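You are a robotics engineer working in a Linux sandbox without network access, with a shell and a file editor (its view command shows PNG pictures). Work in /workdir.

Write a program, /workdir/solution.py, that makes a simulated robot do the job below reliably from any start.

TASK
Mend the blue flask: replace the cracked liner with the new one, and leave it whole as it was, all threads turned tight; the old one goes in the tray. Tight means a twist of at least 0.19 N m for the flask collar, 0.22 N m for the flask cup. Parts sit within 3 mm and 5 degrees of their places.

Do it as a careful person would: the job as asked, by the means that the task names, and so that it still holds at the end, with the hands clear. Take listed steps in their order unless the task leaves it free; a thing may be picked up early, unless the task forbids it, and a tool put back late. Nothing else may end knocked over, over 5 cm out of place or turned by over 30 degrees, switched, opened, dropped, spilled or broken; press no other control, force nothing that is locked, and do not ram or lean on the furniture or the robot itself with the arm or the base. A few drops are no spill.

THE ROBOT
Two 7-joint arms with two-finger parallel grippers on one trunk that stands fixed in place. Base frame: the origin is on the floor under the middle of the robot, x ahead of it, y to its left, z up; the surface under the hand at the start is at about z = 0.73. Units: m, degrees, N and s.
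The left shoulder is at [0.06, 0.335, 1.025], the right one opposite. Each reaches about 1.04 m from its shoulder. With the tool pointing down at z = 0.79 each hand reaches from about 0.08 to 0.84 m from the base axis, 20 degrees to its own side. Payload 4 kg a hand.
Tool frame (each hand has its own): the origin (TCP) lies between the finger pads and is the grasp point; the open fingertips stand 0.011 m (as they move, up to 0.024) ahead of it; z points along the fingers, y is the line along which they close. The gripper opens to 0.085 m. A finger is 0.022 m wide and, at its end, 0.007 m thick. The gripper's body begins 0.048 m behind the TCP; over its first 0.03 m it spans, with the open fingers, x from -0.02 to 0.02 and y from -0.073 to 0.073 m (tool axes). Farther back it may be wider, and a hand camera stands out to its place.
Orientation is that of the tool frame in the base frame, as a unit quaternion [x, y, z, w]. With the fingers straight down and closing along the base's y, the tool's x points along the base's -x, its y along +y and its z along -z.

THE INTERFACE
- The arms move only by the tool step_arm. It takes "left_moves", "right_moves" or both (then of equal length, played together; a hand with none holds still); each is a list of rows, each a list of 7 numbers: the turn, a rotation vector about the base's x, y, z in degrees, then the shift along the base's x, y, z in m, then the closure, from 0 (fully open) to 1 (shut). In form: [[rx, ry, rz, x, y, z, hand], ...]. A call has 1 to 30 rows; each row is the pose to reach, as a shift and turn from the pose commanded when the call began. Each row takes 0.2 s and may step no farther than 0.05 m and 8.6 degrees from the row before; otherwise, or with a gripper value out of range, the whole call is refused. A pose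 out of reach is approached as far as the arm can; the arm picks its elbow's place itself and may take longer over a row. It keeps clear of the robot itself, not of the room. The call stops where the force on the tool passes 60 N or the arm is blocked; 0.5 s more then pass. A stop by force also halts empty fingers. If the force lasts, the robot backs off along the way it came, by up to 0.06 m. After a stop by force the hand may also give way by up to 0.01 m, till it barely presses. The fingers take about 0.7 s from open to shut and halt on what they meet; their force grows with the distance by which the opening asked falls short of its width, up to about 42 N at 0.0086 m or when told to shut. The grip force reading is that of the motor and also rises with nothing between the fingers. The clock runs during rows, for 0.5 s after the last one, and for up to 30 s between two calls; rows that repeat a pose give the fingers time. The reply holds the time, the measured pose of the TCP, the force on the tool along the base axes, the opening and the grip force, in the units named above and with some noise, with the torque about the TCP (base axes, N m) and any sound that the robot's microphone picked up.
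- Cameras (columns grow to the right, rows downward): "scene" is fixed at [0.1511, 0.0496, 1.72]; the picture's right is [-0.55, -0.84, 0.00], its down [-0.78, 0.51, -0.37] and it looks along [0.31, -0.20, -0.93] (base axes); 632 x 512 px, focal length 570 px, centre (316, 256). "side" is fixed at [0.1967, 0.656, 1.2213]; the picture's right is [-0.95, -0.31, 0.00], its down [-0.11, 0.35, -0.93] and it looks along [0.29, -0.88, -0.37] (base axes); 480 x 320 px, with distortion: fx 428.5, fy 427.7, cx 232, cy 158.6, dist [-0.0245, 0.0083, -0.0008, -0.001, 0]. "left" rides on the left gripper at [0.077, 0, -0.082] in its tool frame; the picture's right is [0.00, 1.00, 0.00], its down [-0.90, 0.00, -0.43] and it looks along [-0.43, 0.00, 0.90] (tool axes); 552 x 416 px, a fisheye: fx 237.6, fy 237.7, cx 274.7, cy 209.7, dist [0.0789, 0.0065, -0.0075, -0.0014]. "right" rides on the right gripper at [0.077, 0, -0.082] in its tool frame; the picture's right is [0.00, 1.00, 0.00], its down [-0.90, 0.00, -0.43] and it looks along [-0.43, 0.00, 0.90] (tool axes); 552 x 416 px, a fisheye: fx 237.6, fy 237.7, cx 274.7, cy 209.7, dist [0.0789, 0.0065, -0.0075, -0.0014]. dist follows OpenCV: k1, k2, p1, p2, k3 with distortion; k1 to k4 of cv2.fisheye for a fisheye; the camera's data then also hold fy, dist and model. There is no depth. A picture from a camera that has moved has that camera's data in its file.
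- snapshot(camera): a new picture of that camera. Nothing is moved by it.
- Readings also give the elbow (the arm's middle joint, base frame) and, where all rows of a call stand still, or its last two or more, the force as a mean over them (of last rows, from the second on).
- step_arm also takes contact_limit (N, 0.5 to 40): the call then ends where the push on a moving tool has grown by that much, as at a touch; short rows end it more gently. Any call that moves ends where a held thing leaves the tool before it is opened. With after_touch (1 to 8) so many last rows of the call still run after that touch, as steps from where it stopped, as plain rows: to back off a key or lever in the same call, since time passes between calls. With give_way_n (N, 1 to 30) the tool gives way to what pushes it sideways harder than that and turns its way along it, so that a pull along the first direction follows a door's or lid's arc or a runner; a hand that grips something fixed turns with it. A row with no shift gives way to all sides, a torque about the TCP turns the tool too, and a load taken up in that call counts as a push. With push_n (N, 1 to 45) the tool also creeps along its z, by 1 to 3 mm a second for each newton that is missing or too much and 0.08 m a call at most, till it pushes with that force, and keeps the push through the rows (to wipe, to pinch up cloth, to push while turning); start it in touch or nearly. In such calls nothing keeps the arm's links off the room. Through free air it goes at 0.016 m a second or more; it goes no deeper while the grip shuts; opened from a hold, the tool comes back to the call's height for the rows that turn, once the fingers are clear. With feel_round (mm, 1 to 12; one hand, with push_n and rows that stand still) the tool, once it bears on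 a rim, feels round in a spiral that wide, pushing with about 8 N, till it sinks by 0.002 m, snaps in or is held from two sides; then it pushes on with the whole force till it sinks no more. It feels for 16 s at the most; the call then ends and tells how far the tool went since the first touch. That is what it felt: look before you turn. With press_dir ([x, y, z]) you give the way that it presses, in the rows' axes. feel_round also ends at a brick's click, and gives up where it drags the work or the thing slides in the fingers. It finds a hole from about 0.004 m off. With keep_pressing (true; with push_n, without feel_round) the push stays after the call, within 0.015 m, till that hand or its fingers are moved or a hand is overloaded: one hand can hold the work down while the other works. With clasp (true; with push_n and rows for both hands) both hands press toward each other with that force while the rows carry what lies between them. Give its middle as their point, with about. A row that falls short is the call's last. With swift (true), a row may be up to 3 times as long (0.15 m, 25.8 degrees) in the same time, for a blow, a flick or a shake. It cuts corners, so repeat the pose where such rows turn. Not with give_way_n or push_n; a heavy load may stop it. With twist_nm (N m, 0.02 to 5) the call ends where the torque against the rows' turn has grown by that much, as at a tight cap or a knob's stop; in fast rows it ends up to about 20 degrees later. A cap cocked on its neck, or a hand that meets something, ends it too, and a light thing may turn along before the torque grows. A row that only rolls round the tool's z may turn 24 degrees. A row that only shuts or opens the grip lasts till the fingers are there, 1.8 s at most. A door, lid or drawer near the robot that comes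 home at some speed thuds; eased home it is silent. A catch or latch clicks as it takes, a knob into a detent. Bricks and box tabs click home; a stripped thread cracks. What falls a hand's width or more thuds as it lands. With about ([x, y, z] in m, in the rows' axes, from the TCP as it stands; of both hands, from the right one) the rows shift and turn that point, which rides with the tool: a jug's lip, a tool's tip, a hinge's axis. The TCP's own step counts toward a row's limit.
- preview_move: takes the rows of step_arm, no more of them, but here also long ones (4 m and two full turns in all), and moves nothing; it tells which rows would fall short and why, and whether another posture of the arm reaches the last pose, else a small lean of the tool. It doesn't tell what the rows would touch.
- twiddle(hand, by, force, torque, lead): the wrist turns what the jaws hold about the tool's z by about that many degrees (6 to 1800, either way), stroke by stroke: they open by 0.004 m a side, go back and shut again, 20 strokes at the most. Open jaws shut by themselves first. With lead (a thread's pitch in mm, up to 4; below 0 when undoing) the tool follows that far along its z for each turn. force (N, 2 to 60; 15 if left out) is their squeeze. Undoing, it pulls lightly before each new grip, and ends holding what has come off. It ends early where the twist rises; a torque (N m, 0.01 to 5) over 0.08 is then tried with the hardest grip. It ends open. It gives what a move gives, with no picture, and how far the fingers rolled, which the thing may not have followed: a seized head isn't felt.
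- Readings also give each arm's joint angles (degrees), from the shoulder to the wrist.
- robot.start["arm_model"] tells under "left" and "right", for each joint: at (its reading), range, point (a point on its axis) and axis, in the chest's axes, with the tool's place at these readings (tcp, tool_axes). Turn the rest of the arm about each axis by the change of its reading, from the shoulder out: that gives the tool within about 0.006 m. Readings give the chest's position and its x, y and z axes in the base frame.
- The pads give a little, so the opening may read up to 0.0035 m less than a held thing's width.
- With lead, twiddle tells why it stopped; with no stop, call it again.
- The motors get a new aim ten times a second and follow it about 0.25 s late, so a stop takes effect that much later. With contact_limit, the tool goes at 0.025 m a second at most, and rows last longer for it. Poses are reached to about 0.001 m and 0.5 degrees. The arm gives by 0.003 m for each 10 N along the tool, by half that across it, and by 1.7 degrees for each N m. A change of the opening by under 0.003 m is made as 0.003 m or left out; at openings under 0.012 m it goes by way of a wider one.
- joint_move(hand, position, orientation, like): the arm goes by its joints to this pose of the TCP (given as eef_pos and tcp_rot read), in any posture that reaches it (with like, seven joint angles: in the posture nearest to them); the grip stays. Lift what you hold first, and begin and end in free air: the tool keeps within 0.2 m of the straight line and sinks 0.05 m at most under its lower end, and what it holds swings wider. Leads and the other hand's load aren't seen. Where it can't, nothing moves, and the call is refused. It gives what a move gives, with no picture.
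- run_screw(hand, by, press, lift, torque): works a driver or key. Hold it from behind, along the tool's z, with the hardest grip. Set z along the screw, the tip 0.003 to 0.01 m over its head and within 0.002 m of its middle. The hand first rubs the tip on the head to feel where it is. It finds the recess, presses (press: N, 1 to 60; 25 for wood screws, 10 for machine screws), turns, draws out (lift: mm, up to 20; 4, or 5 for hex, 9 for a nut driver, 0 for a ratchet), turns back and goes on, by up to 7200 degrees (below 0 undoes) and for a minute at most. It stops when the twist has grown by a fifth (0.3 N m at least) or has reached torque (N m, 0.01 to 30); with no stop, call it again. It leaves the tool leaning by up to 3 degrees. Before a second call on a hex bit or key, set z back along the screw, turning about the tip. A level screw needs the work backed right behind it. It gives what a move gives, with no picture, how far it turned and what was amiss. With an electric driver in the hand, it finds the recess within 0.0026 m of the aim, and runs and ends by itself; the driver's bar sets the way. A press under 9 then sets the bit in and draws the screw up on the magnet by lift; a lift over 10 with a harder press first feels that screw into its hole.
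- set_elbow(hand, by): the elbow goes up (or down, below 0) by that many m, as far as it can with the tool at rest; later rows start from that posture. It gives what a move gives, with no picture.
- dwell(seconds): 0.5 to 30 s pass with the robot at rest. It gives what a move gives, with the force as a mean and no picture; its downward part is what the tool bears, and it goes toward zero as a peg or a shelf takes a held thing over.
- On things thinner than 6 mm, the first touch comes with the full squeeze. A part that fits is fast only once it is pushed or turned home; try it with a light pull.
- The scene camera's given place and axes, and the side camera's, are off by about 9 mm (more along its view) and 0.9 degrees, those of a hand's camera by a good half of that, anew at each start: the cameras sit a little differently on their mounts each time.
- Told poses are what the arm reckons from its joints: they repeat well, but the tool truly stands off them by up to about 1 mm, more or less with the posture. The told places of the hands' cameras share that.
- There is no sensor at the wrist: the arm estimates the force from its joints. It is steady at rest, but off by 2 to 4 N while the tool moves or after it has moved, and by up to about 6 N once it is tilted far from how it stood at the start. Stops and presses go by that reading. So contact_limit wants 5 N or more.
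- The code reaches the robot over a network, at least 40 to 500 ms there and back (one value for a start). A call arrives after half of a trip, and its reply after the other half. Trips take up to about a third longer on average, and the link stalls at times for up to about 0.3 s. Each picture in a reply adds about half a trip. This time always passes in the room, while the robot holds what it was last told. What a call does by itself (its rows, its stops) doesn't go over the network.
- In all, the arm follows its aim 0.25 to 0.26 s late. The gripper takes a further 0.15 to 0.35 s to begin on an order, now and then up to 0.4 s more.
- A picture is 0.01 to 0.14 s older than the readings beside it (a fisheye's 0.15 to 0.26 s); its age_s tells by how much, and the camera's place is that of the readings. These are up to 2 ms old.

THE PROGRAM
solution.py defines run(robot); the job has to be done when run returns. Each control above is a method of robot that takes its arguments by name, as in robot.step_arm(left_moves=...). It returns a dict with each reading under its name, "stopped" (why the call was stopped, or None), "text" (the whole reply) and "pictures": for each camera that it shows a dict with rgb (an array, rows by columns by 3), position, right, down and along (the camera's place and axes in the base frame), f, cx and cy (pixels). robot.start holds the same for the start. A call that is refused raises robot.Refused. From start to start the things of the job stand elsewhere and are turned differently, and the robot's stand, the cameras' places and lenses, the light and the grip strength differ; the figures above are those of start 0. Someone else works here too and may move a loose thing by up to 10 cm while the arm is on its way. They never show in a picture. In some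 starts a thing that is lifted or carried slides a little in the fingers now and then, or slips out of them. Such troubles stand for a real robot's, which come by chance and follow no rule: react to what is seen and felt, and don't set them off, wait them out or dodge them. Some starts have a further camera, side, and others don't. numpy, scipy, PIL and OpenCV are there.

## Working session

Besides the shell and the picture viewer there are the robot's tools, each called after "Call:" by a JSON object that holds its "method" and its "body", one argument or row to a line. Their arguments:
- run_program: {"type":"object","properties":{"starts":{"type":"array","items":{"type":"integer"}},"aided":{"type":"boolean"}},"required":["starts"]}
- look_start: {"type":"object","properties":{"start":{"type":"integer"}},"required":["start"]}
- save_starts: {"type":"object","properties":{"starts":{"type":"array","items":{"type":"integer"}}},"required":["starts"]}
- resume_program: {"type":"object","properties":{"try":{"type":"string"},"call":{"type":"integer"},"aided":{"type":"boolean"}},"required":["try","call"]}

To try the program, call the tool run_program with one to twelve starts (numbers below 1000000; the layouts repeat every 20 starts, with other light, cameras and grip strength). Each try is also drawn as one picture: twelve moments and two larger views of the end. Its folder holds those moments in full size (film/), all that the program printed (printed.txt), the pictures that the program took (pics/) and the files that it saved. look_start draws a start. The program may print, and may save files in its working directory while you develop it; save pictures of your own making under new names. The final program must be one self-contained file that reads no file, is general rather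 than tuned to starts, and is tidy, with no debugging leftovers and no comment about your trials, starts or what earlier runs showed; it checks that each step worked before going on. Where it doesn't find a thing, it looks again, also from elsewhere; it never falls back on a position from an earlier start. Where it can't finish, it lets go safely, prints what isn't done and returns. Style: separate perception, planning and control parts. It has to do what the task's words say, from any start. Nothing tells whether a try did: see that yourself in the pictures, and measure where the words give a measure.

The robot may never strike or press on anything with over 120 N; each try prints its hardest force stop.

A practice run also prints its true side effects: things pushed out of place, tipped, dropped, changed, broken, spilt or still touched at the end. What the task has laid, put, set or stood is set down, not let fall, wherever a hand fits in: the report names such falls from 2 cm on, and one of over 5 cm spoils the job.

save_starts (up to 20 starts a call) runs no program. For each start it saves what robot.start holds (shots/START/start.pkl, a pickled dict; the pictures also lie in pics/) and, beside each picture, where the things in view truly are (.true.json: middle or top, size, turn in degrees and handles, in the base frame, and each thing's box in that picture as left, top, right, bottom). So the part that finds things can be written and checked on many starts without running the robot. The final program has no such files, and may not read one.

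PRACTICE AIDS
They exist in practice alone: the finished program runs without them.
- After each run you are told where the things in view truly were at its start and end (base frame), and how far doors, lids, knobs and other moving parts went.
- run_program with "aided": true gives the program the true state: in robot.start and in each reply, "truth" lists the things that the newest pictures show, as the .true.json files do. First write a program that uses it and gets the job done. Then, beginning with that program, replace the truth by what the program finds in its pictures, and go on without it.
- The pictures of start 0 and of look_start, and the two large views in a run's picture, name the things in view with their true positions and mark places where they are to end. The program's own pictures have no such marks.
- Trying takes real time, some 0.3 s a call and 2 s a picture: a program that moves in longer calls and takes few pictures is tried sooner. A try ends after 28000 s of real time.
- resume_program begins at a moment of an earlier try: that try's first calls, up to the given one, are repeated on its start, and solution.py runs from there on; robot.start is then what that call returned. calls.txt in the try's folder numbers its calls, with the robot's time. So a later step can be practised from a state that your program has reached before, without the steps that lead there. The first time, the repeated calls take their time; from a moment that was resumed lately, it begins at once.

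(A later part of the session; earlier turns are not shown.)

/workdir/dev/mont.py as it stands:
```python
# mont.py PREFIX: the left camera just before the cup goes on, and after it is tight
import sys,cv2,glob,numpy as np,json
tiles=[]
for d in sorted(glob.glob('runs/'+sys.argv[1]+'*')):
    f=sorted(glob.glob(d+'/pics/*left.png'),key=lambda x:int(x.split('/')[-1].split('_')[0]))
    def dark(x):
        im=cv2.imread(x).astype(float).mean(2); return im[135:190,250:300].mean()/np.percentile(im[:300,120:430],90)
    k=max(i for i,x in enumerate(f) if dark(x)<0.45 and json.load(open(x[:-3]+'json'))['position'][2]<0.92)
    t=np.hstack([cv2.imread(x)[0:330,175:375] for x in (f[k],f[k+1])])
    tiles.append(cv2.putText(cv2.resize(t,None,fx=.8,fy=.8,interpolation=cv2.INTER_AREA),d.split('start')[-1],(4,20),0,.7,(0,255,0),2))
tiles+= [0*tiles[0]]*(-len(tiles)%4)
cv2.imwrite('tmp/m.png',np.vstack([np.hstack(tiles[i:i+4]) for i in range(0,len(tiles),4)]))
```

Call:
{"method": "run_program", "body": {
  "starts": [1008,1009,1010,1011,1012,1013,1014,1015,1016,1017,1018,1019],
  "aided": false
}}

```text
start 1008: the program ran to its end; ended at 649 s after 355 calls; force stops 0; side effects: none; picture: runs/038_start1008/film.png
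truly, at the start (base frame, m): flask casing middle [0.36, 0.012, 0.805], turned -123.0 degrees; new liner middle [0.416, 0.187, 0.817], turned 169.0 degrees; flask cup middle [0.36, 0.012, 0.896], turned -123.0 degrees; tray top [0.415, -0.19, 0.734], turned -90.0 degrees; tray middle [0.415, -0.19, 0.745], turned -90.0 degrees
truly, at the end (base frame, m): flask casing middle [0.359, 0.013, 0.805], turned -119.0 degrees; new liner middle [0.359, 0.014, 0.825], turned 168.0 degrees; flask cup middle [0.359, 0.013, 0.896], turned -33.0 degrees; cracked liner middle [0.418, -0.19, 0.821], turned -58.0 degrees; tray top [0.415, -0.19, 0.734], turned -90.0 degrees; tray middle [0.415, -0.19, 0.745], turned -90.0 degrees; lemon box middle [0.465, 0.405, 0.739], turned -4.0 degrees; lime box middle [0.485, 0.485, 0.739], turned 3.0 degrees
truly, parts that move: teal mailer right inner wall turns from 90 (shut) to 0 (open) degrees: -0 at the start, -0 to -0 on the way, -0 at the end; teal mailer right wall top turns from 90 (shut) to 0 (open) degrees: -0 at the start, -0 to -0 on the way, -0 at the end; teal mailer right outer wall turns from 90 (shut) to 0 (open) degrees: -0 at the start, -0 to -0 on the way, -0 at the end; teal mailer right back ear turns from 90 (shut) to 0 (open) degrees: 0 at the start, 0 to 0 on the way, 0 at the end; teal mailer right lid wing turns from 90 (shut) to 0 (open) degrees: 0 at the start, 0 to 0 on the way, 0 at the end; teal mailer right front ear turns from 90 (shut) to 0 (open) degrees: -0 at the start, -0 to -0 on the way, -0 at the end
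Done: the flask is mended and the cracked liner is in the tray.

start 1009: the program ran to its end; ended at 637 s after 314 calls; force stops 0; side effects: none; picture: runs/038_start1009/film.png
truly, at the start (base frame, m): flask casing middle [0.416, 0.104, 0.805], turned -72.0 degrees; new liner middle [0.551, 0.118, 0.817], turned -117.0 degrees; flask cup middle [0.416, 0.104, 0.896], turned -72.0 degrees; tray top [0.515, -0.19, 0.734], turned -90.0 degrees; tray middle [0.515, -0.19, 0.745], turned -90.0 degrees
truly, at the end (base frame, m): flask casing middle [0.416, 0.104, 0.805], turned -71.0 degrees; new liner middle [0.416, 0.105, 0.825], turned 152.0 degrees; flask cup middle [0.416, 0.104, 0.896], turned 18.0 degrees; cracked liner middle [0.517, -0.191, 0.821], turned -15.0 degrees; tray top [0.515, -0.19, 0.734], turned -90.0 degrees; lemon box middle [0.565, 0.405, 0.739], turned -4.0 degrees; tray middle [0.515, -0.19, 0.745], turned -90.0 degrees; teal mailer right inner wall middle [0.445, 0.508, 0.731], turned to -0.0 degrees (shut 90.0, open 0.0); teal mailer right wall top middle [0.445, 0.535, 0.731], turned to -0.0 degrees (shut 90.0, open 0.0); lime box middle [0.585, 0.485, 0.739], turned 3.0 degrees; teal mailer right outer wall middle [0.445, 0.562, 0.731], turned to -0.0 degrees (shut 90.0, open 0.0); teal mailer right front ear middle [0.373, 0.569, 0.731], turned to -0.0 degrees (shut 90.0, open 0.0)
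truly, parts that move: teal mailer right inner wall turns from 90 (shut) to 0 (open) degrees: -0 at the start, -0 to -0 on the way, -0 at the end; teal mailer right wall top turns from 90 (shut) to 0 (open) degrees: -0 at the start, -0 to -0 on the way, -0 at the end; teal mailer right outer wall turns from 90 (shut) to 0 (open) degrees: -0 at the start, -0 to -0 on the way, -0 at the end; teal mailer right front ear turns from 90 (shut) to 0 (open) degrees: -0 at the start, -0 to -0 on the way, -0 at the end
Done: the flask is mended and the cracked liner is in the tray.

start 1010: the program ran to its end; ended at 706 s after 385 calls; force stops 0; side effects: none; picture: runs/038_start1010/film.png
truly, at the start (base frame, m): flask casing middle [0.385, 0.064, 0.805], turned -71.0 degrees; new liner middle [0.482, 0.164, 0.817], turned -47.0 degrees; flask cup middle [0.385, 0.064, 0.896], turned -71.0 degrees; tray top [0.468, -0.137, 0.734], turned -27.0 degrees
truly, at the end (base frame, m): flask casing middle [0.385, 0.064, 0.805], turned -75.0 degrees; new liner middle [0.385, 0.064, 0.825], turned 155.0 degrees; flask cup middle [0.385, 0.064, 0.896], turned 13.0 degrees; cracked liner middle [0.469, -0.138, 0.821], turned -7.0 degrees; tray top [0.468, -0.137, 0.734], turned -27.0 degrees; lemon box middle [0.465, 0.305, 0.739], turned -4.0 degrees; lime box middle [0.485, 0.385, 0.739], turned 3.0 degrees; teal mailer right inner wall middle [0.345, 0.408, 0.731], turned to -0.0 degrees (shut 90.0, open 0.0); teal mailer right wall top middle [0.345, 0.435, 0.731], turned to -0.0 degrees (shut 90.0, open 0.0); teal mailer right outer wall middle [0.345, 0.462, 0.731], turned to -0.0 degrees (shut 90.0, open 0.0); tray middle [0.468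, -0.137, 0.745], turned -27.0 degrees; teal mailer right back ear middle [0.417, 0.469, 0.731], turned to 0.0 degrees (shut 90.0, open 0.0); teal mailer right front ear middle [0.273, 0.469, 0.731], turned to -0.0 degrees (shut 90.0, open 0.0); teal mailer right lid wing middle [0.493, 0.477, 0.731], turned to 0.0 degrees (shut 90.0, open 0.0)
truly, parts that move: teal mailer right inner wall turns from 90 (shut) to 0 (open) degrees: -0 at the start, -0 to -0 on the way, -0 at the end; teal mailer right wall top turns from 90 (shut) to 0 (open) degrees: -0 at the start, -0 to -0 on the way, -0 at the end; teal mailer right back ear turns from 90 (shut) to 0 (open) degrees: 0 at the start, 0 to 0 on the way, 0 at the end; teal mailer right outer wall turns from 90 (shut) to 0 (open) degrees: -0 at the start, -0 to -0 on the way, -0 at the end; teal mailer right lid wing turns from 90 (shut) to 0 (open) degrees: 0 at the start, 0 to 0 on the way, 0 at the end; teal mailer right front ear turns from 90 (shut) to 0 (open) degrees: -0 at the start, -0 to -0 on the way, -0 at the end; teal mailer lid turns from 90 (shut) to 0 (open) degrees: -0 at the start, -0 to -0 on the way, -0 at the end; teal mailer back wall turns from 90 (shut) to 0 (open) degrees: -0 at the start, -0 to -0 on the way, -0 at the end
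Trouble: the new liner has slipped out of the left hand.
Done: the flask is mended and the cracked liner is in the tray.

start 1011: the program ran to its end; ended at 624 s after 341 calls; force stops 0; side effects: none; picture: runs/038_start1011/film.png
truly, at the start (base frame, m): flask casing middle [0.618, 0.045, 0.805], turned -73.0 degrees; new liner middle [0.496, 0.075, 0.817], turned 47.0 degrees; flask cup middle [0.618, 0.045, 0.896], turned -73.0 degrees; tray top [0.515, -0.19, 0.734], turned -90.0 degrees; tray middle [0.515, -0.19, 0.745], turned -90.0 degrees
truly, at the end (base frame, m): flask casing middle [0.619, 0.047, 0.805], turned -85.0 degrees; new liner middle [0.619, 0.046, 0.825], turned -76.0 degrees; flask cup middle [0.619, 0.047, 0.896], turned 6.0 degrees; cracked liner middle [0.516, -0.188, 0.821], turned 18.0 degrees; tray top [0.515, -0.19, 0.734], turned -90.0 degrees; leaflet middle [0.847, 0.014, 0.863], turned -95.0 degrees; lemon box middle [0.565, 0.405, 0.739], turned -4.0 degrees; tray middle [0.515, -0.19, 0.745], turned -90.0 degrees
truly, parts that move: teal mailer right inner wall turns from 90 (shut) to 0 (open) degrees: -0 at the start, -0 to -0 on the way, -0 at the end; teal mailer right wall top turns from 90 (shut) to 0 (open) degrees: -0 at the start, -0 to -0 on the way, -0 at the end; teal mailer right outer wall turns from 90 (shut) to 0 (open) degrees: -0 at the start, -0 to -0 on the way, -0 at the end; teal mailer right front ear turns from 90 (shut) to 0 (open) degrees: -0 at the start, -0 to -0 on the way, -0 at the end
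Done: the flask is mended and the cracked liner is in the tray.

start 1012: the program ran to its end; ended at 633 s after 358 calls; force stops 0; side effects: none; picture: runs/038_start1012/film.png
truly, at the start (base frame, m): flask casing middle [0.381, 0.167, 0.805], turned -21.0 degrees; new liner middle [0.357, -0.024, 0.817], turned -121.0 degrees; flask cup middle [0.381, 0.167, 0.896], turned -21.0 degrees; tray top [0.415, -0.19, 0.734], turned -90.0 degrees; lemon box middle [0.465, 0.405, 0.739], turned -4.0 degrees; tray middle [0.415, -0.19, 0.745], turned -90.0 degrees; leaflet middle [0.698, -0.044, 0.863], turned -93.0 degrees; lime box middle [0.485, 0.485, 0.739], turned 3.0 degrees; teal mailer right inner wall middle [0.345, 0.508, 0.731], turned to -0.0 degrees (shut 90.0, open 0.0); teal mailer right wall top middle [0.345, 0.535, 0.731], turned to -0.0 degrees (shut 90.0, open 0.0); teal mailer right back ear middle [0.417, 0.569, 0.731], turned to 0.0 degrees (shut 90.0, open 0.0); teal mailer right lid wing middle [0.493, 0.577, 0.731], turned to 0.0 degrees (shut 90.0, open 0.0)
truly, at the end (base frame, m): flask casing middle [0.38, 0.167, 0.805], turned -20.0 degrees; new liner middle [0.379, 0.168, 0.825], turned 148.0 degrees; flask cup middle [0.38, 0.167, 0.896], turned 64.0 degrees; cracked liner middle [0.421, -0.192, 0.821], turned 34.0 degrees; tray top [0.415, -0.19, 0.734], turned -90.0 degrees; lemon box middle [0.465, 0.405, 0.739], turned -4.0 degrees; teal mailer right inner wall middle [0.345, 0.508, 0.731], turned to -0.0 degrees (shut 90.0, open 0.0); lime box middle [0.485, 0.485, 0.739], turned 3.0 degrees; teal mailer right wall top middle [0.345, 0.535, 0.731], turned to -0.0 degrees (shut 90.0, open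 0.0); tray middle [0.415, -0.19, 0.745], turned -90.0 degrees; teal mailer right outer wall middle [0.345, 0.562, 0.731], turned to -0.0 degrees (shut 90.0, open 0.0); teal mailer right back ear middle [0.417, 0.569, 0.731], turned to 0.0 degrees (shut 90.0, open 0.0); teal mailer right front ear middle [0.272, 0.569, 0.731], turned to -0.0 degrees (shut 90.0, open 0.0); teal mailer right lid wing middle [0.493, 0.577, 0.731], turned to 0.0 degrees (shut 90.0, open 0.0)
truly, parts that move: teal mailer right inner wall turns from 90 (shut) to 0 (open) degrees: -0 at the start, -0 to -0 on the way, -0 at the end; teal mailer right wall top turns from 90 (shut) to 0 (open) degrees: -0 at the start, -0 to -0 on the way, -0 at the end; teal mailer right back ear turns from 90 (shut) to 0 (open) degrees: 0 at the start, 0 to 0 on the way, 0 at the end; teal mailer right lid wing turns from 90 (shut) to 0 (open) degrees: 0 at the start, 0 to 0 on the way, 0 at the end; teal mailer right outer wall turns from 90 (shut) to 0 (open) degrees: -0 at the start, -0 to -0 on the way, -0 at the end; teal mailer right front ear turns from 90 (shut) to 0 (open) degrees: -0 at the start, -0 to -0 on the way, -0 at the end; teal mailer back wall turns from 90 (shut) to 0 (open) degrees: -0 at the start, -0 to -0 on the way, -0 at the end; teal mailer front wall turns from 90 (shut) to 0 (open) degrees: 0 at the start, 0 to 0 on the way, 0 at the end
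Done: the flask is mended and the cracked liner is in the tray.

start 1013: the program ran to its end; ended at 699 s after 394 calls; force stops 0; side effects: none; picture: runs/038_start1013/film.png
truly, at the start (base frame, m): flask casing middle [0.536, 0.073, 0.805], turned -88.0 degrees; new liner middle [0.437, 0.057, 0.817], turned 158.0 degrees; flask cup middle [0.536, 0.073, 0.896], turned -88.0 degrees; tray top [0.477, -0.08, 0.734], turned 92.0 degrees; tray middle [0.477, -0.08, 0.745], turned 92.0 degrees; lemon box middle [0.515, 0.255, 0.739], turned -4.0 degrees; lime box middle [0.535, 0.335, 0.739], turned 3.0 degrees; teal mailer right inner wall middle [0.395, 0.358, 0.731], turned to -0.0 degrees (shut 90.0, open 0.0); teal mailer right wall top middle [0.395, 0.385, 0.731], turned to -0.0 degrees (shut 90.0, open 0.0); teal mailer right back ear middle [0.467, 0.419, 0.731], turned to 0.0 degrees (shut 90.0, open 0.0); teal mailer right outer wall middle [0.395, 0.412, 0.731], turned to -0.0 degrees (shut 90.0, open 0.0); teal mailer right lid wing middle [0.543, 0.427, 0.731], turned to 0.0 degrees (shut 90.0, open 0.0); teal mailer right front ear middle [0.323, 0.419, 0.731], turned to -0.0 degrees (shut 90.0, open 0.0); leaflet middle [0.774, -0.143, 0.863], turned -90.0 degrees; teal mailer back wall middle [0.469, 0.52, 0.731], turned to -0.0 degrees (shut 90.0, open 0.0); teal mailer middle [0.395, 0.52, 0.731], turned -90.0 degrees
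truly, at the end (base frame, m): flask casing middle [0.537, 0.073, 0.805], turned -90.0 degrees; new liner middle [0.538, 0.073, 0.825], turned 36.0 degrees; flask cup middle [0.537, 0.073, 0.896], turned -2.0 degrees; cracked liner middle [0.479, -0.083, 0.821], turned -4.0 degrees; tray top [0.477, -0.08, 0.734], turned 92.0 degrees; lemon box middle [0.515, 0.255, 0.739], turned -4.0 degrees; lime box middle [0.535, 0.335, 0.739], turned 3.0 degrees; teal mailer right inner wall middle [0.395, 0.358, 0.731], turned to -0.0 degrees (shut 90.0, open 0.0); teal mailer right wall top middle [0.395, 0.385, 0.731], turned to -0.0 degrees (shut 90.0, open 0.0); teal mailer right back ear middle [0.467, 0.419, 0.731], turned to 0.0 degrees (shut 90.0, open 0.0); teal mailer right lid wing middle [0.543, 0.427, 0.731], turned to 0.0 degrees (shut 90.0, open 0.0); teal mailer right outer wall middle [0.395, 0.412, 0.731], turned to -0.0 degrees (shut 90.0, open 0.0); tray middle [0.477, -0.08, 0.745], turned 92.0 degrees; teal mailer right front ear middle [0.323, 0.419, 0.731], turned to -0.0 degrees (shut 90.0, open 0.0); teal mailer back wall middle [0.469, 0.52, 0.731], turned to -0.0 degrees (shut 90.0, open 0.0); teal mailer lid middle [0.542, 0.52, 0.731], turned to -0.0 degrees (shut 90.0, open 0.0)
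truly, parts that move: teal mailer right inner wall turns from 90 (shut) to 0 (open) degrees: -0 at the start, -0 to -0 on the way, -0 at the end; teal mailer right wall top turns from 90 (shut) to 0 (open) degrees: -0 at the start, -0 to -0 on the way, -0 at the end; teal mailer right back ear turns from 90 (shut) to 0 (open) degrees: 0 at the start, 0 to 0 on the way, 0 at the end; teal mailer right outer wall turns from 90 (shut) to 0 (open) degrees: -0 at the start, -0 to -0 on the way, -0 at the end; teal mailer right lid wing turns from 90 (shut) to 0 (open) degrees: 0 at the start, 0 to 0 on the way, 0 at the end; teal mailer right front ear turns from 90 (shut) to 0 (open) degrees: -0 at the start, -0 to -0 on the way, -0 at the end; teal mailer back wall turns from 90 (shut) to 0 (open) degrees: -0 at the start, -0 to -0 on the way, -0 at the end; teal mailer lid turns from 90 (shut) to 0 (open) degrees: -0 at the start, -0 to -0 on the way, -0 at the end
Done: the flask is mended and the cracked liner is in the tray.

start 1014: the program ran to its end; ended at 778 s after 361 calls; force stops 0; side effects: none; picture: runs/038_start1014/film.png
truly, at the start (base frame, m): flask casing middle [0.51, 0.164, 0.805], turned -94.0 degrees; new liner middle [0.527, 0.247, 0.817], turned 124.0 degrees; flask cup middle [0.51, 0.164, 0.896], turned -94.0 degrees; tray top [0.328, 0.045, 0.734], turned 18.0 degrees; lemon box middle [0.465, 0.405, 0.739], turned -4.0 degrees; tray middle [0.328, 0.045, 0.745], turned 18.0 degrees; lime box middle [0.485, 0.485, 0.739], turned 3.0 degrees; teal mailer right inner wall middle [0.345, 0.508, 0.731], turned to -0.0 degrees (shut 90.0, open 0.0)
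truly, at the end (base frame, m): flask casing middle [0.509, 0.164, 0.805], turned -98.0 degrees; new liner middle [0.51, 0.164, 0.825], turned -58.0 degrees; flask cup middle [0.509, 0.164, 0.896], turned -7.0 degrees; cracked liner middle [0.329, 0.044, 0.821], turned 6.0 degrees; tray top [0.328, 0.045, 0.734], turned 18.0 degrees; lemon box middle [0.465, 0.405, 0.739], turned -4.0 degrees; lime box middle [0.485, 0.485, 0.739], turned 3.0 degrees; teal mailer right inner wall middle [0.345, 0.508, 0.731], turned to -0.0 degrees (shut 90.0, open 0.0); teal mailer right lid wing middle [0.493, 0.577, 0.731], turned to 0.0 degrees (shut 90.0, open 0.0); teal mailer right wall top middle [0.345, 0.535, 0.731], turned to -0.0 degrees (shut 90.0, open 0.0); teal mailer right back ear middle [0.417, 0.569, 0.731], turned to 0.0 degrees (shut 90.0, open 0.0); tray middle [0.328, 0.045, 0.745], turned 18.0 degrees; teal mailer right outer wall middle [0.345, 0.562, 0.731], turned to -0.0 degrees (shut 90.0, open 0.0); teal mailer right front ear middle [0.272, 0.569, 0.731], turned to -0.0 degrees (shut 90.0, open 0.0)
truly, parts that move: teal mailer right inner wall turns from 90 (shut) to 0 (open) degrees: -0 at the start, -0 to -0 on the way, -0 at the end; teal mailer right wall top turns from 90 (shut) to 0 (open) degrees: -0 at the start, -0 to -0 on the way, -0 at the end; teal mailer right lid wing turns from 90 (shut) to 0 (open) degrees: 0 at the start, 0 to 0 on the way, 0 at the end; teal mailer right back ear turns from 90 (shut) to 0 (open) degrees: 0 at the start, 0 to 0 on the way, 0 at the end; teal mailer right outer wall turns from 90 (shut) to 0 (open) degrees: -0 at the start, -0 to -0 on the way, -0 at the end; teal mailer right front ear turns from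 90 (shut) to 0 (open) degrees: -0 at the start, -0 to -0 on the way, -0 at the end; teal mailer lid turns from 90 (shut) to 0 (open) degrees: -0 at the start, -0 to -0 on the way, -0 at the end; teal mailer tuck flap turns from 90 (shut) to 0 (open) degrees: -0 at the start, -0 to -0 on the way, -0 at the end
Done: the flask is mended and the cracked liner is in the tray.

start 1015: the program ran to its end; ended at 631 s after 348 calls; force stops 0; side effects: none; picture: runs/038_start1015/film.png
truly, at the start (base frame, m): flask casing middle [0.373, -0.029, 0.805], turned -73.0 degrees; new liner middle [0.544, 0.205, 0.817], turned -100.0 degrees; flask cup middle [0.373, -0.029, 0.896], turned -73.0 degrees; tray top [0.415, -0.19, 0.734], turned -90.0 degrees; tray middle [0.415, -0.19, 0.745], turned -90.0 degrees; leaflet middle [0.705, -0.101, 0.863], turned -92.0 degrees; lemon box middle [0.465, 0.405, 0.739], turned -4.0 degrees
truly, at the end (base frame, m): flask casing middle [0.375, -0.028, 0.805], turned -76.0 degrees; new liner middle [0.375, -0.028, 0.825], turned 140.0 degrees; flask cup middle [0.375, -0.028, 0.896], turned 14.0 degrees; cracked liner middle [0.417, -0.189, 0.821], turned 63.0 degrees; tray middle [0.415, -0.19, 0.745], turned -90.0 degrees; lemon box middle [0.465, 0.405, 0.739], turned -4.0 degrees; leaflet middle [0.705, -0.101, 0.863], turned -92.0 degrees
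truly, parts that move: teal mailer right inner wall turns from 90 (shut) to 0 (open) degrees: -0 at the start, -0 to -0 on the way, -0 at the end; teal mailer right wall top turns from 90 (shut) to 0 (open) degrees: -0 at the start, -0 to -0 on the way, -0 at the end; teal mailer right lid wing turns from 90 (shut) to 0 (open) degrees: 0 at the start, 0 to 0 on the way, 0 at the end; teal mailer right back ear turns from 90 (shut) to 0 (open) degrees: 0 at the start, 0 to 0 on the way, 0 at the end; teal mailer right outer wall turns from 90 (shut) to 0 (open) degrees: -0 at the start, -0 to -0 on the way, -0 at the end
Done: the flask is mended and the cracked liner is in the tray.

start 1016: the program ran to its end; ended at 639 s after 337 calls; force stops 0; side effects: none; picture: runs/038_start1016/film.png
truly, at the start (base frame, m): flask casing middle [0.351, -0.032, 0.805], turned -20.0 degrees; new liner middle [0.466, 0.006, 0.817], turned -112.0 degrees; flask cup middle [0.351, -0.032, 0.896], turned -20.0 degrees; tray top [0.415, -0.24, 0.734], turned -90.0 degrees; tray middle [0.415, -0.24, 0.745], turned -90.0 degrees; leaflet middle [0.711, 0.015, 0.863], turned -107.0 degrees; lemon box middle [0.465, 0.355, 0.739], turned -4.0 degrees
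truly, at the end (base frame, m): flask casing middle [0.35, -0.032, 0.805], turned -18.0 degrees; new liner middle [0.349, -0.032, 0.825], turned 148.0 degrees; flask cup middle [0.35, -0.032, 0.896], turned 96.0 degrees; cracked liner middle [0.415, -0.243, 0.821], turned 42.0 degrees; tray middle [0.415, -0.24, 0.745], turned -90.0 degrees; lemon box middle [0.465, 0.355, 0.739], turned -4.0 degrees; leaflet middle [0.711, 0.015, 0.863], turned -107.0 degrees; lime box middle [0.485, 0.435, 0.739], turned 3.0 degrees
truly, parts that move: teal mailer right inner wall turns from 90 (shut) to 0 (open) degrees: -0 at the start, -0 to -0 on the way, -0 at the end; teal mailer right lid wing turns from 90 (shut) to 0 (open) degrees: 0 at the start, 0 to 0 on the way, 0 at the end; teal mailer right back ear turns from 90 (shut) to 0 (open) degrees: 0 at the start, 0 to 0 on the way, 0 at the end; teal mailer right wall top turns from 90 (shut) to 0 (open) degrees: -0 at the start, -0 to -0 on the way, -0 at the end; teal mailer right outer wall turns from 90 (shut) to 0 (open) degrees: -0 at the start, -0 to -0 on the way, -0 at the end; teal mailer right front ear turns from 90 (shut) to 0 (open) degrees: -0 at the start, -0 to -0 on the way, -0 at the end
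Done: the flask is mended and the cracked liner is in the tray.

start 1017: the program ran to its end; ended at 657 s after 366 calls; force stops 0; side effects: none; picture: runs/038_start1017/film.png
truly, at the start (base frame, m): flask casing middle [0.594, 0.086, 0.805], turned -73.0 degrees; new liner middle [0.478, 0.119, 0.817], turned 102.0 degrees; flask cup middle [0.594, 0.086, 0.896], turned -73.0 degrees; tray top [0.515, -0.19, 0.734], turned -90.0 degrees; tray middle [0.515, -0.19, 0.745], turned -90.0 degrees
truly, at the end (base frame, m): flask casing middle [0.595, 0.086, 0.805], turned -79.0 degrees; new liner middle [0.595, 0.086, 0.825], turned -26.0 degrees; flask cup middle [0.595, 0.086, 0.896], turned 13.0 degrees; cracked liner middle [0.517, -0.191, 0.821], turned 112.0 degrees; tray top [0.515, -0.19, 0.734], turned -90.0 degrees; lemon box middle [0.565, 0.405, 0.739], turned -4.0 degrees; leaflet middle [0.844, -0.02, 0.863], turned -82.0 degrees; lime box middle [0.585, 0.485, 0.739], turned 3.0 degrees; tray middle [0.515, -0.19, 0.745], turned -90.0 degrees; teal mailer right inner wall middle [0.445, 0.508, 0.731], turned to -0.0 degrees (shut 90.0, open 0.0)
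truly, parts that move: teal mailer right inner wall turns from 90 (shut) to 0 (open) degrees: -0 at the start, -0 to -0 on the way, -0 at the end; teal mailer right wall top turns from 90 (shut) to 0 (open) degrees: -0 at the start, -0 to -0 on the way, -0 at the end
Done: the flask is mended and the cracked liner is in the tray.

start 1018: the program ran to its end; ended at 706 s after 351 calls; force stops 0; side effects: none; picture: runs/038_start1018/film.png
truly, at the start (base frame, m): flask casing middle [0.593, 0.078, 0.805], turned -109.0 degrees; new liner middle [0.436, 0.014, 0.817], turned 150.0 degrees; flask cup middle [0.593, 0.078, 0.896], turned -109.0 degrees; tray top [0.515, -0.19, 0.734], turned -90.0 degrees
truly, at the end (base frame, m): flask casing middle [0.591, 0.078, 0.805], turned -122.0 degrees; new liner middle [0.591, 0.078, 0.825], turned 25.0 degrees; flask cup middle [0.591, 0.078, 0.896], turned -30.0 degrees; cracked liner middle [0.52, -0.191, 0.821], turned -31.0 degrees; tray top [0.515, -0.19, 0.734], turned -90.0 degrees; lemon box middle [0.565, 0.405, 0.739], turned -4.0 degrees; lime box middle [0.585, 0.485, 0.739], turned 3.0 degrees; tray middle [0.515, -0.19, 0.745], turned -90.0 degrees; leaflet middle [0.843, -0.025, 0.863], turned -100.0 degrees; teal mailer right inner wall middle [0.445, 0.508, 0.731], turned to -0.0 degrees (shut 90.0, open 0.0); teal mailer right wall top middle [0.445, 0.535, 0.731], turned to -0.0 degrees (shut 90.0, open 0.0)
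truly, parts that move: teal mailer right inner wall turns from 90 (shut) to 0 (open) degrees: -0 at the start, -0 to -0 on the way, -0 at the end; teal mailer right wall top turns from 90 (shut) to 0 (open) degrees: -0 at the start, -0 to -0 on the way, -0 at the end; teal mailer right outer wall turns from 90 (shut) to 0 (open) degrees: -0 at the start, -0 to -0 on the way, -0 at the end; teal mailer right front ear turns from 90 (shut) to 0 (open) degrees: -0 at the start, -0 to -0 on the way, -0 at the end
Done: the flask is mended and the cracked liner is in the tray.

start 1019: the program ran to its end; ended at 614 s after 330 calls; force stops 0; side effects: none; picture: runs/038_start1019/film.png
truly, at the start (base frame, m): flask casing middle [0.485, -0.035, 0.805], turned -116.0 degrees; new liner middle [0.466, 0.122, 0.817], turned 170.0 degrees; flask cup middle [0.485, -0.035, 0.896], turned -116.0 degrees; tray top [0.415, -0.19, 0.734], turned -90.0 degrees; leaflet middle [0.673, -0.087, 0.863], turned -92.0 degrees
truly, at the end (base frame, m): flask casing middle [0.485, -0.035, 0.805], turned -118.0 degrees; new liner middle [0.485, -0.035, 0.825], turned 145.0 degrees; flask cup middle [0.485, -0.035, 0.896], turned -63.0 degrees; cracked liner middle [0.414, -0.191, 0.821], turned -44.0 degrees; tray top [0.415, -0.19, 0.734], turned -90.0 degrees; leaflet middle [0.673, -0.087, 0.863], turned -92.0 degrees; tray middle [0.415, -0.19, 0.745], turned -90.0 degrees; lemon box middle [0.465, 0.405, 0.739], turned -4.0 degrees
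truly, parts that move: teal mailer right inner wall turns from 90 (shut) to 0 (open) degrees: -0 at the start, -0 to -0 on the way, -0 at the end; teal mailer right wall top turns from 90 (shut) to 0 (open) degrees: -0 at the start, -0 to -0 on the way, -0 at the end; teal mailer right outer wall turns from 90 (shut) to 0 (open) degrees: -0 at the start, -0 to -0 on the way, -0 at the end; teal mailer right front ear turns from 90 (shut) to 0 (open) degrees: -0 at the start, -0 to -0 on the way, -0 at the end; teal mailer right back ear turns from 90 (shut) to 0 (open) degrees: 0 at the start, 0 to 0 on the way, 0 at the end
Done: the flask is mended and the cracked liner is in the tray.
```

```bash
cd /workdir; python dev/mont.py 038 && echo ok; grep -n dwell runs/038_start1019/calls.txt | cut -d: -f2 | cut -d' ' -f1 | tr '\n' ' '
```

```text
ok
212 213 214 235 236 237 290 291 292 313 314 315 
```

View /workdir/tmp/m.png

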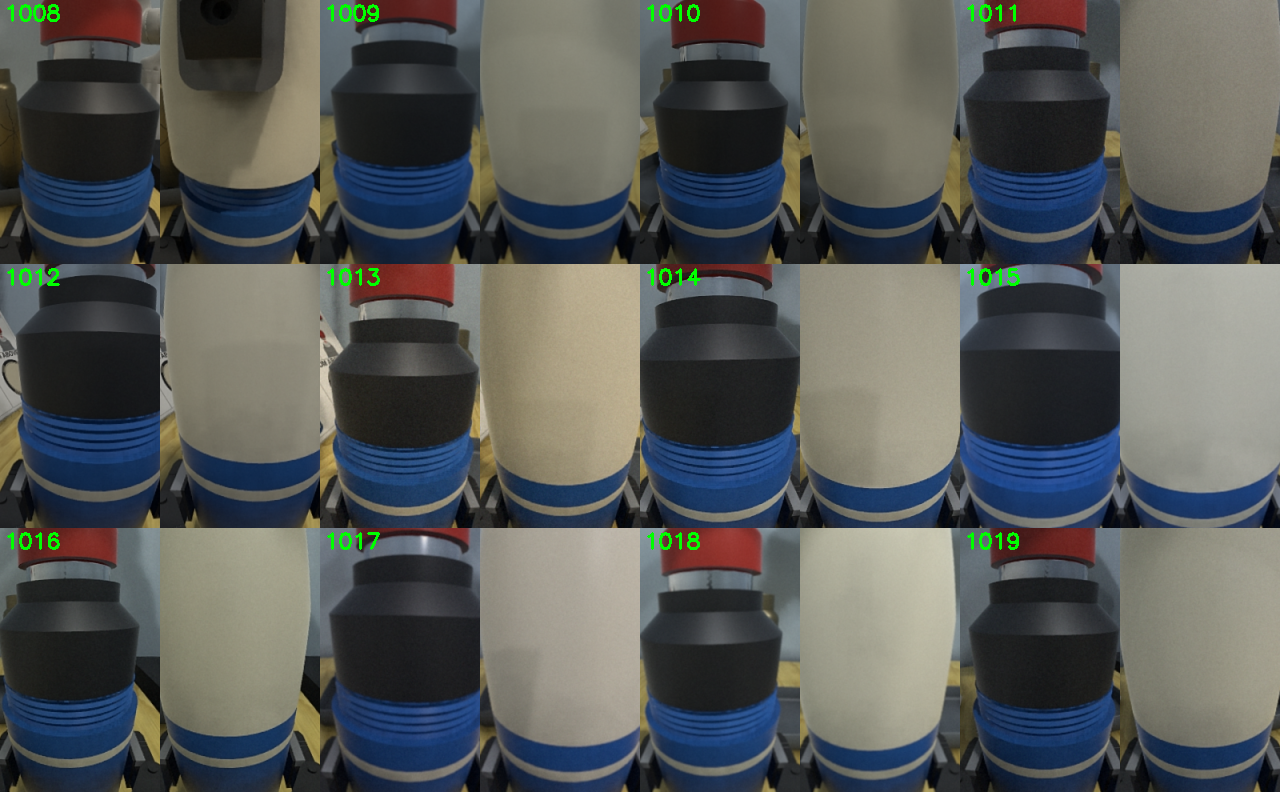

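```bash
cd /workdir && cmp solution.py tmp/final_v2.py && echo same && wc -l solution.py && grep -n -i -E "truth|open\(|pickle|\.json|start ?[0-9]|trial|debug" solution.py | head -20; ls
```

```text
same
1760 solution.py
437:        trials = np.stack(np.meshgrid(*steps), -1).reshape(-1, len(freedoms))
438:        scores, total = np.zeros(len(trials)), 1e-9
447:            places = np.clip(2 * (trials @ rates + extent), 0, 4 * extent - 1e-3)
451:        best = (scores / total - 0.02 * (trials ** 2).sum(1)).argmax()
452:        pose = Pose(pose.foot + trials[best] @ freedoms, pose.axis, scores[best] / total)
dev
pics
runs
shots
solution.py
src
start0
tmp
```

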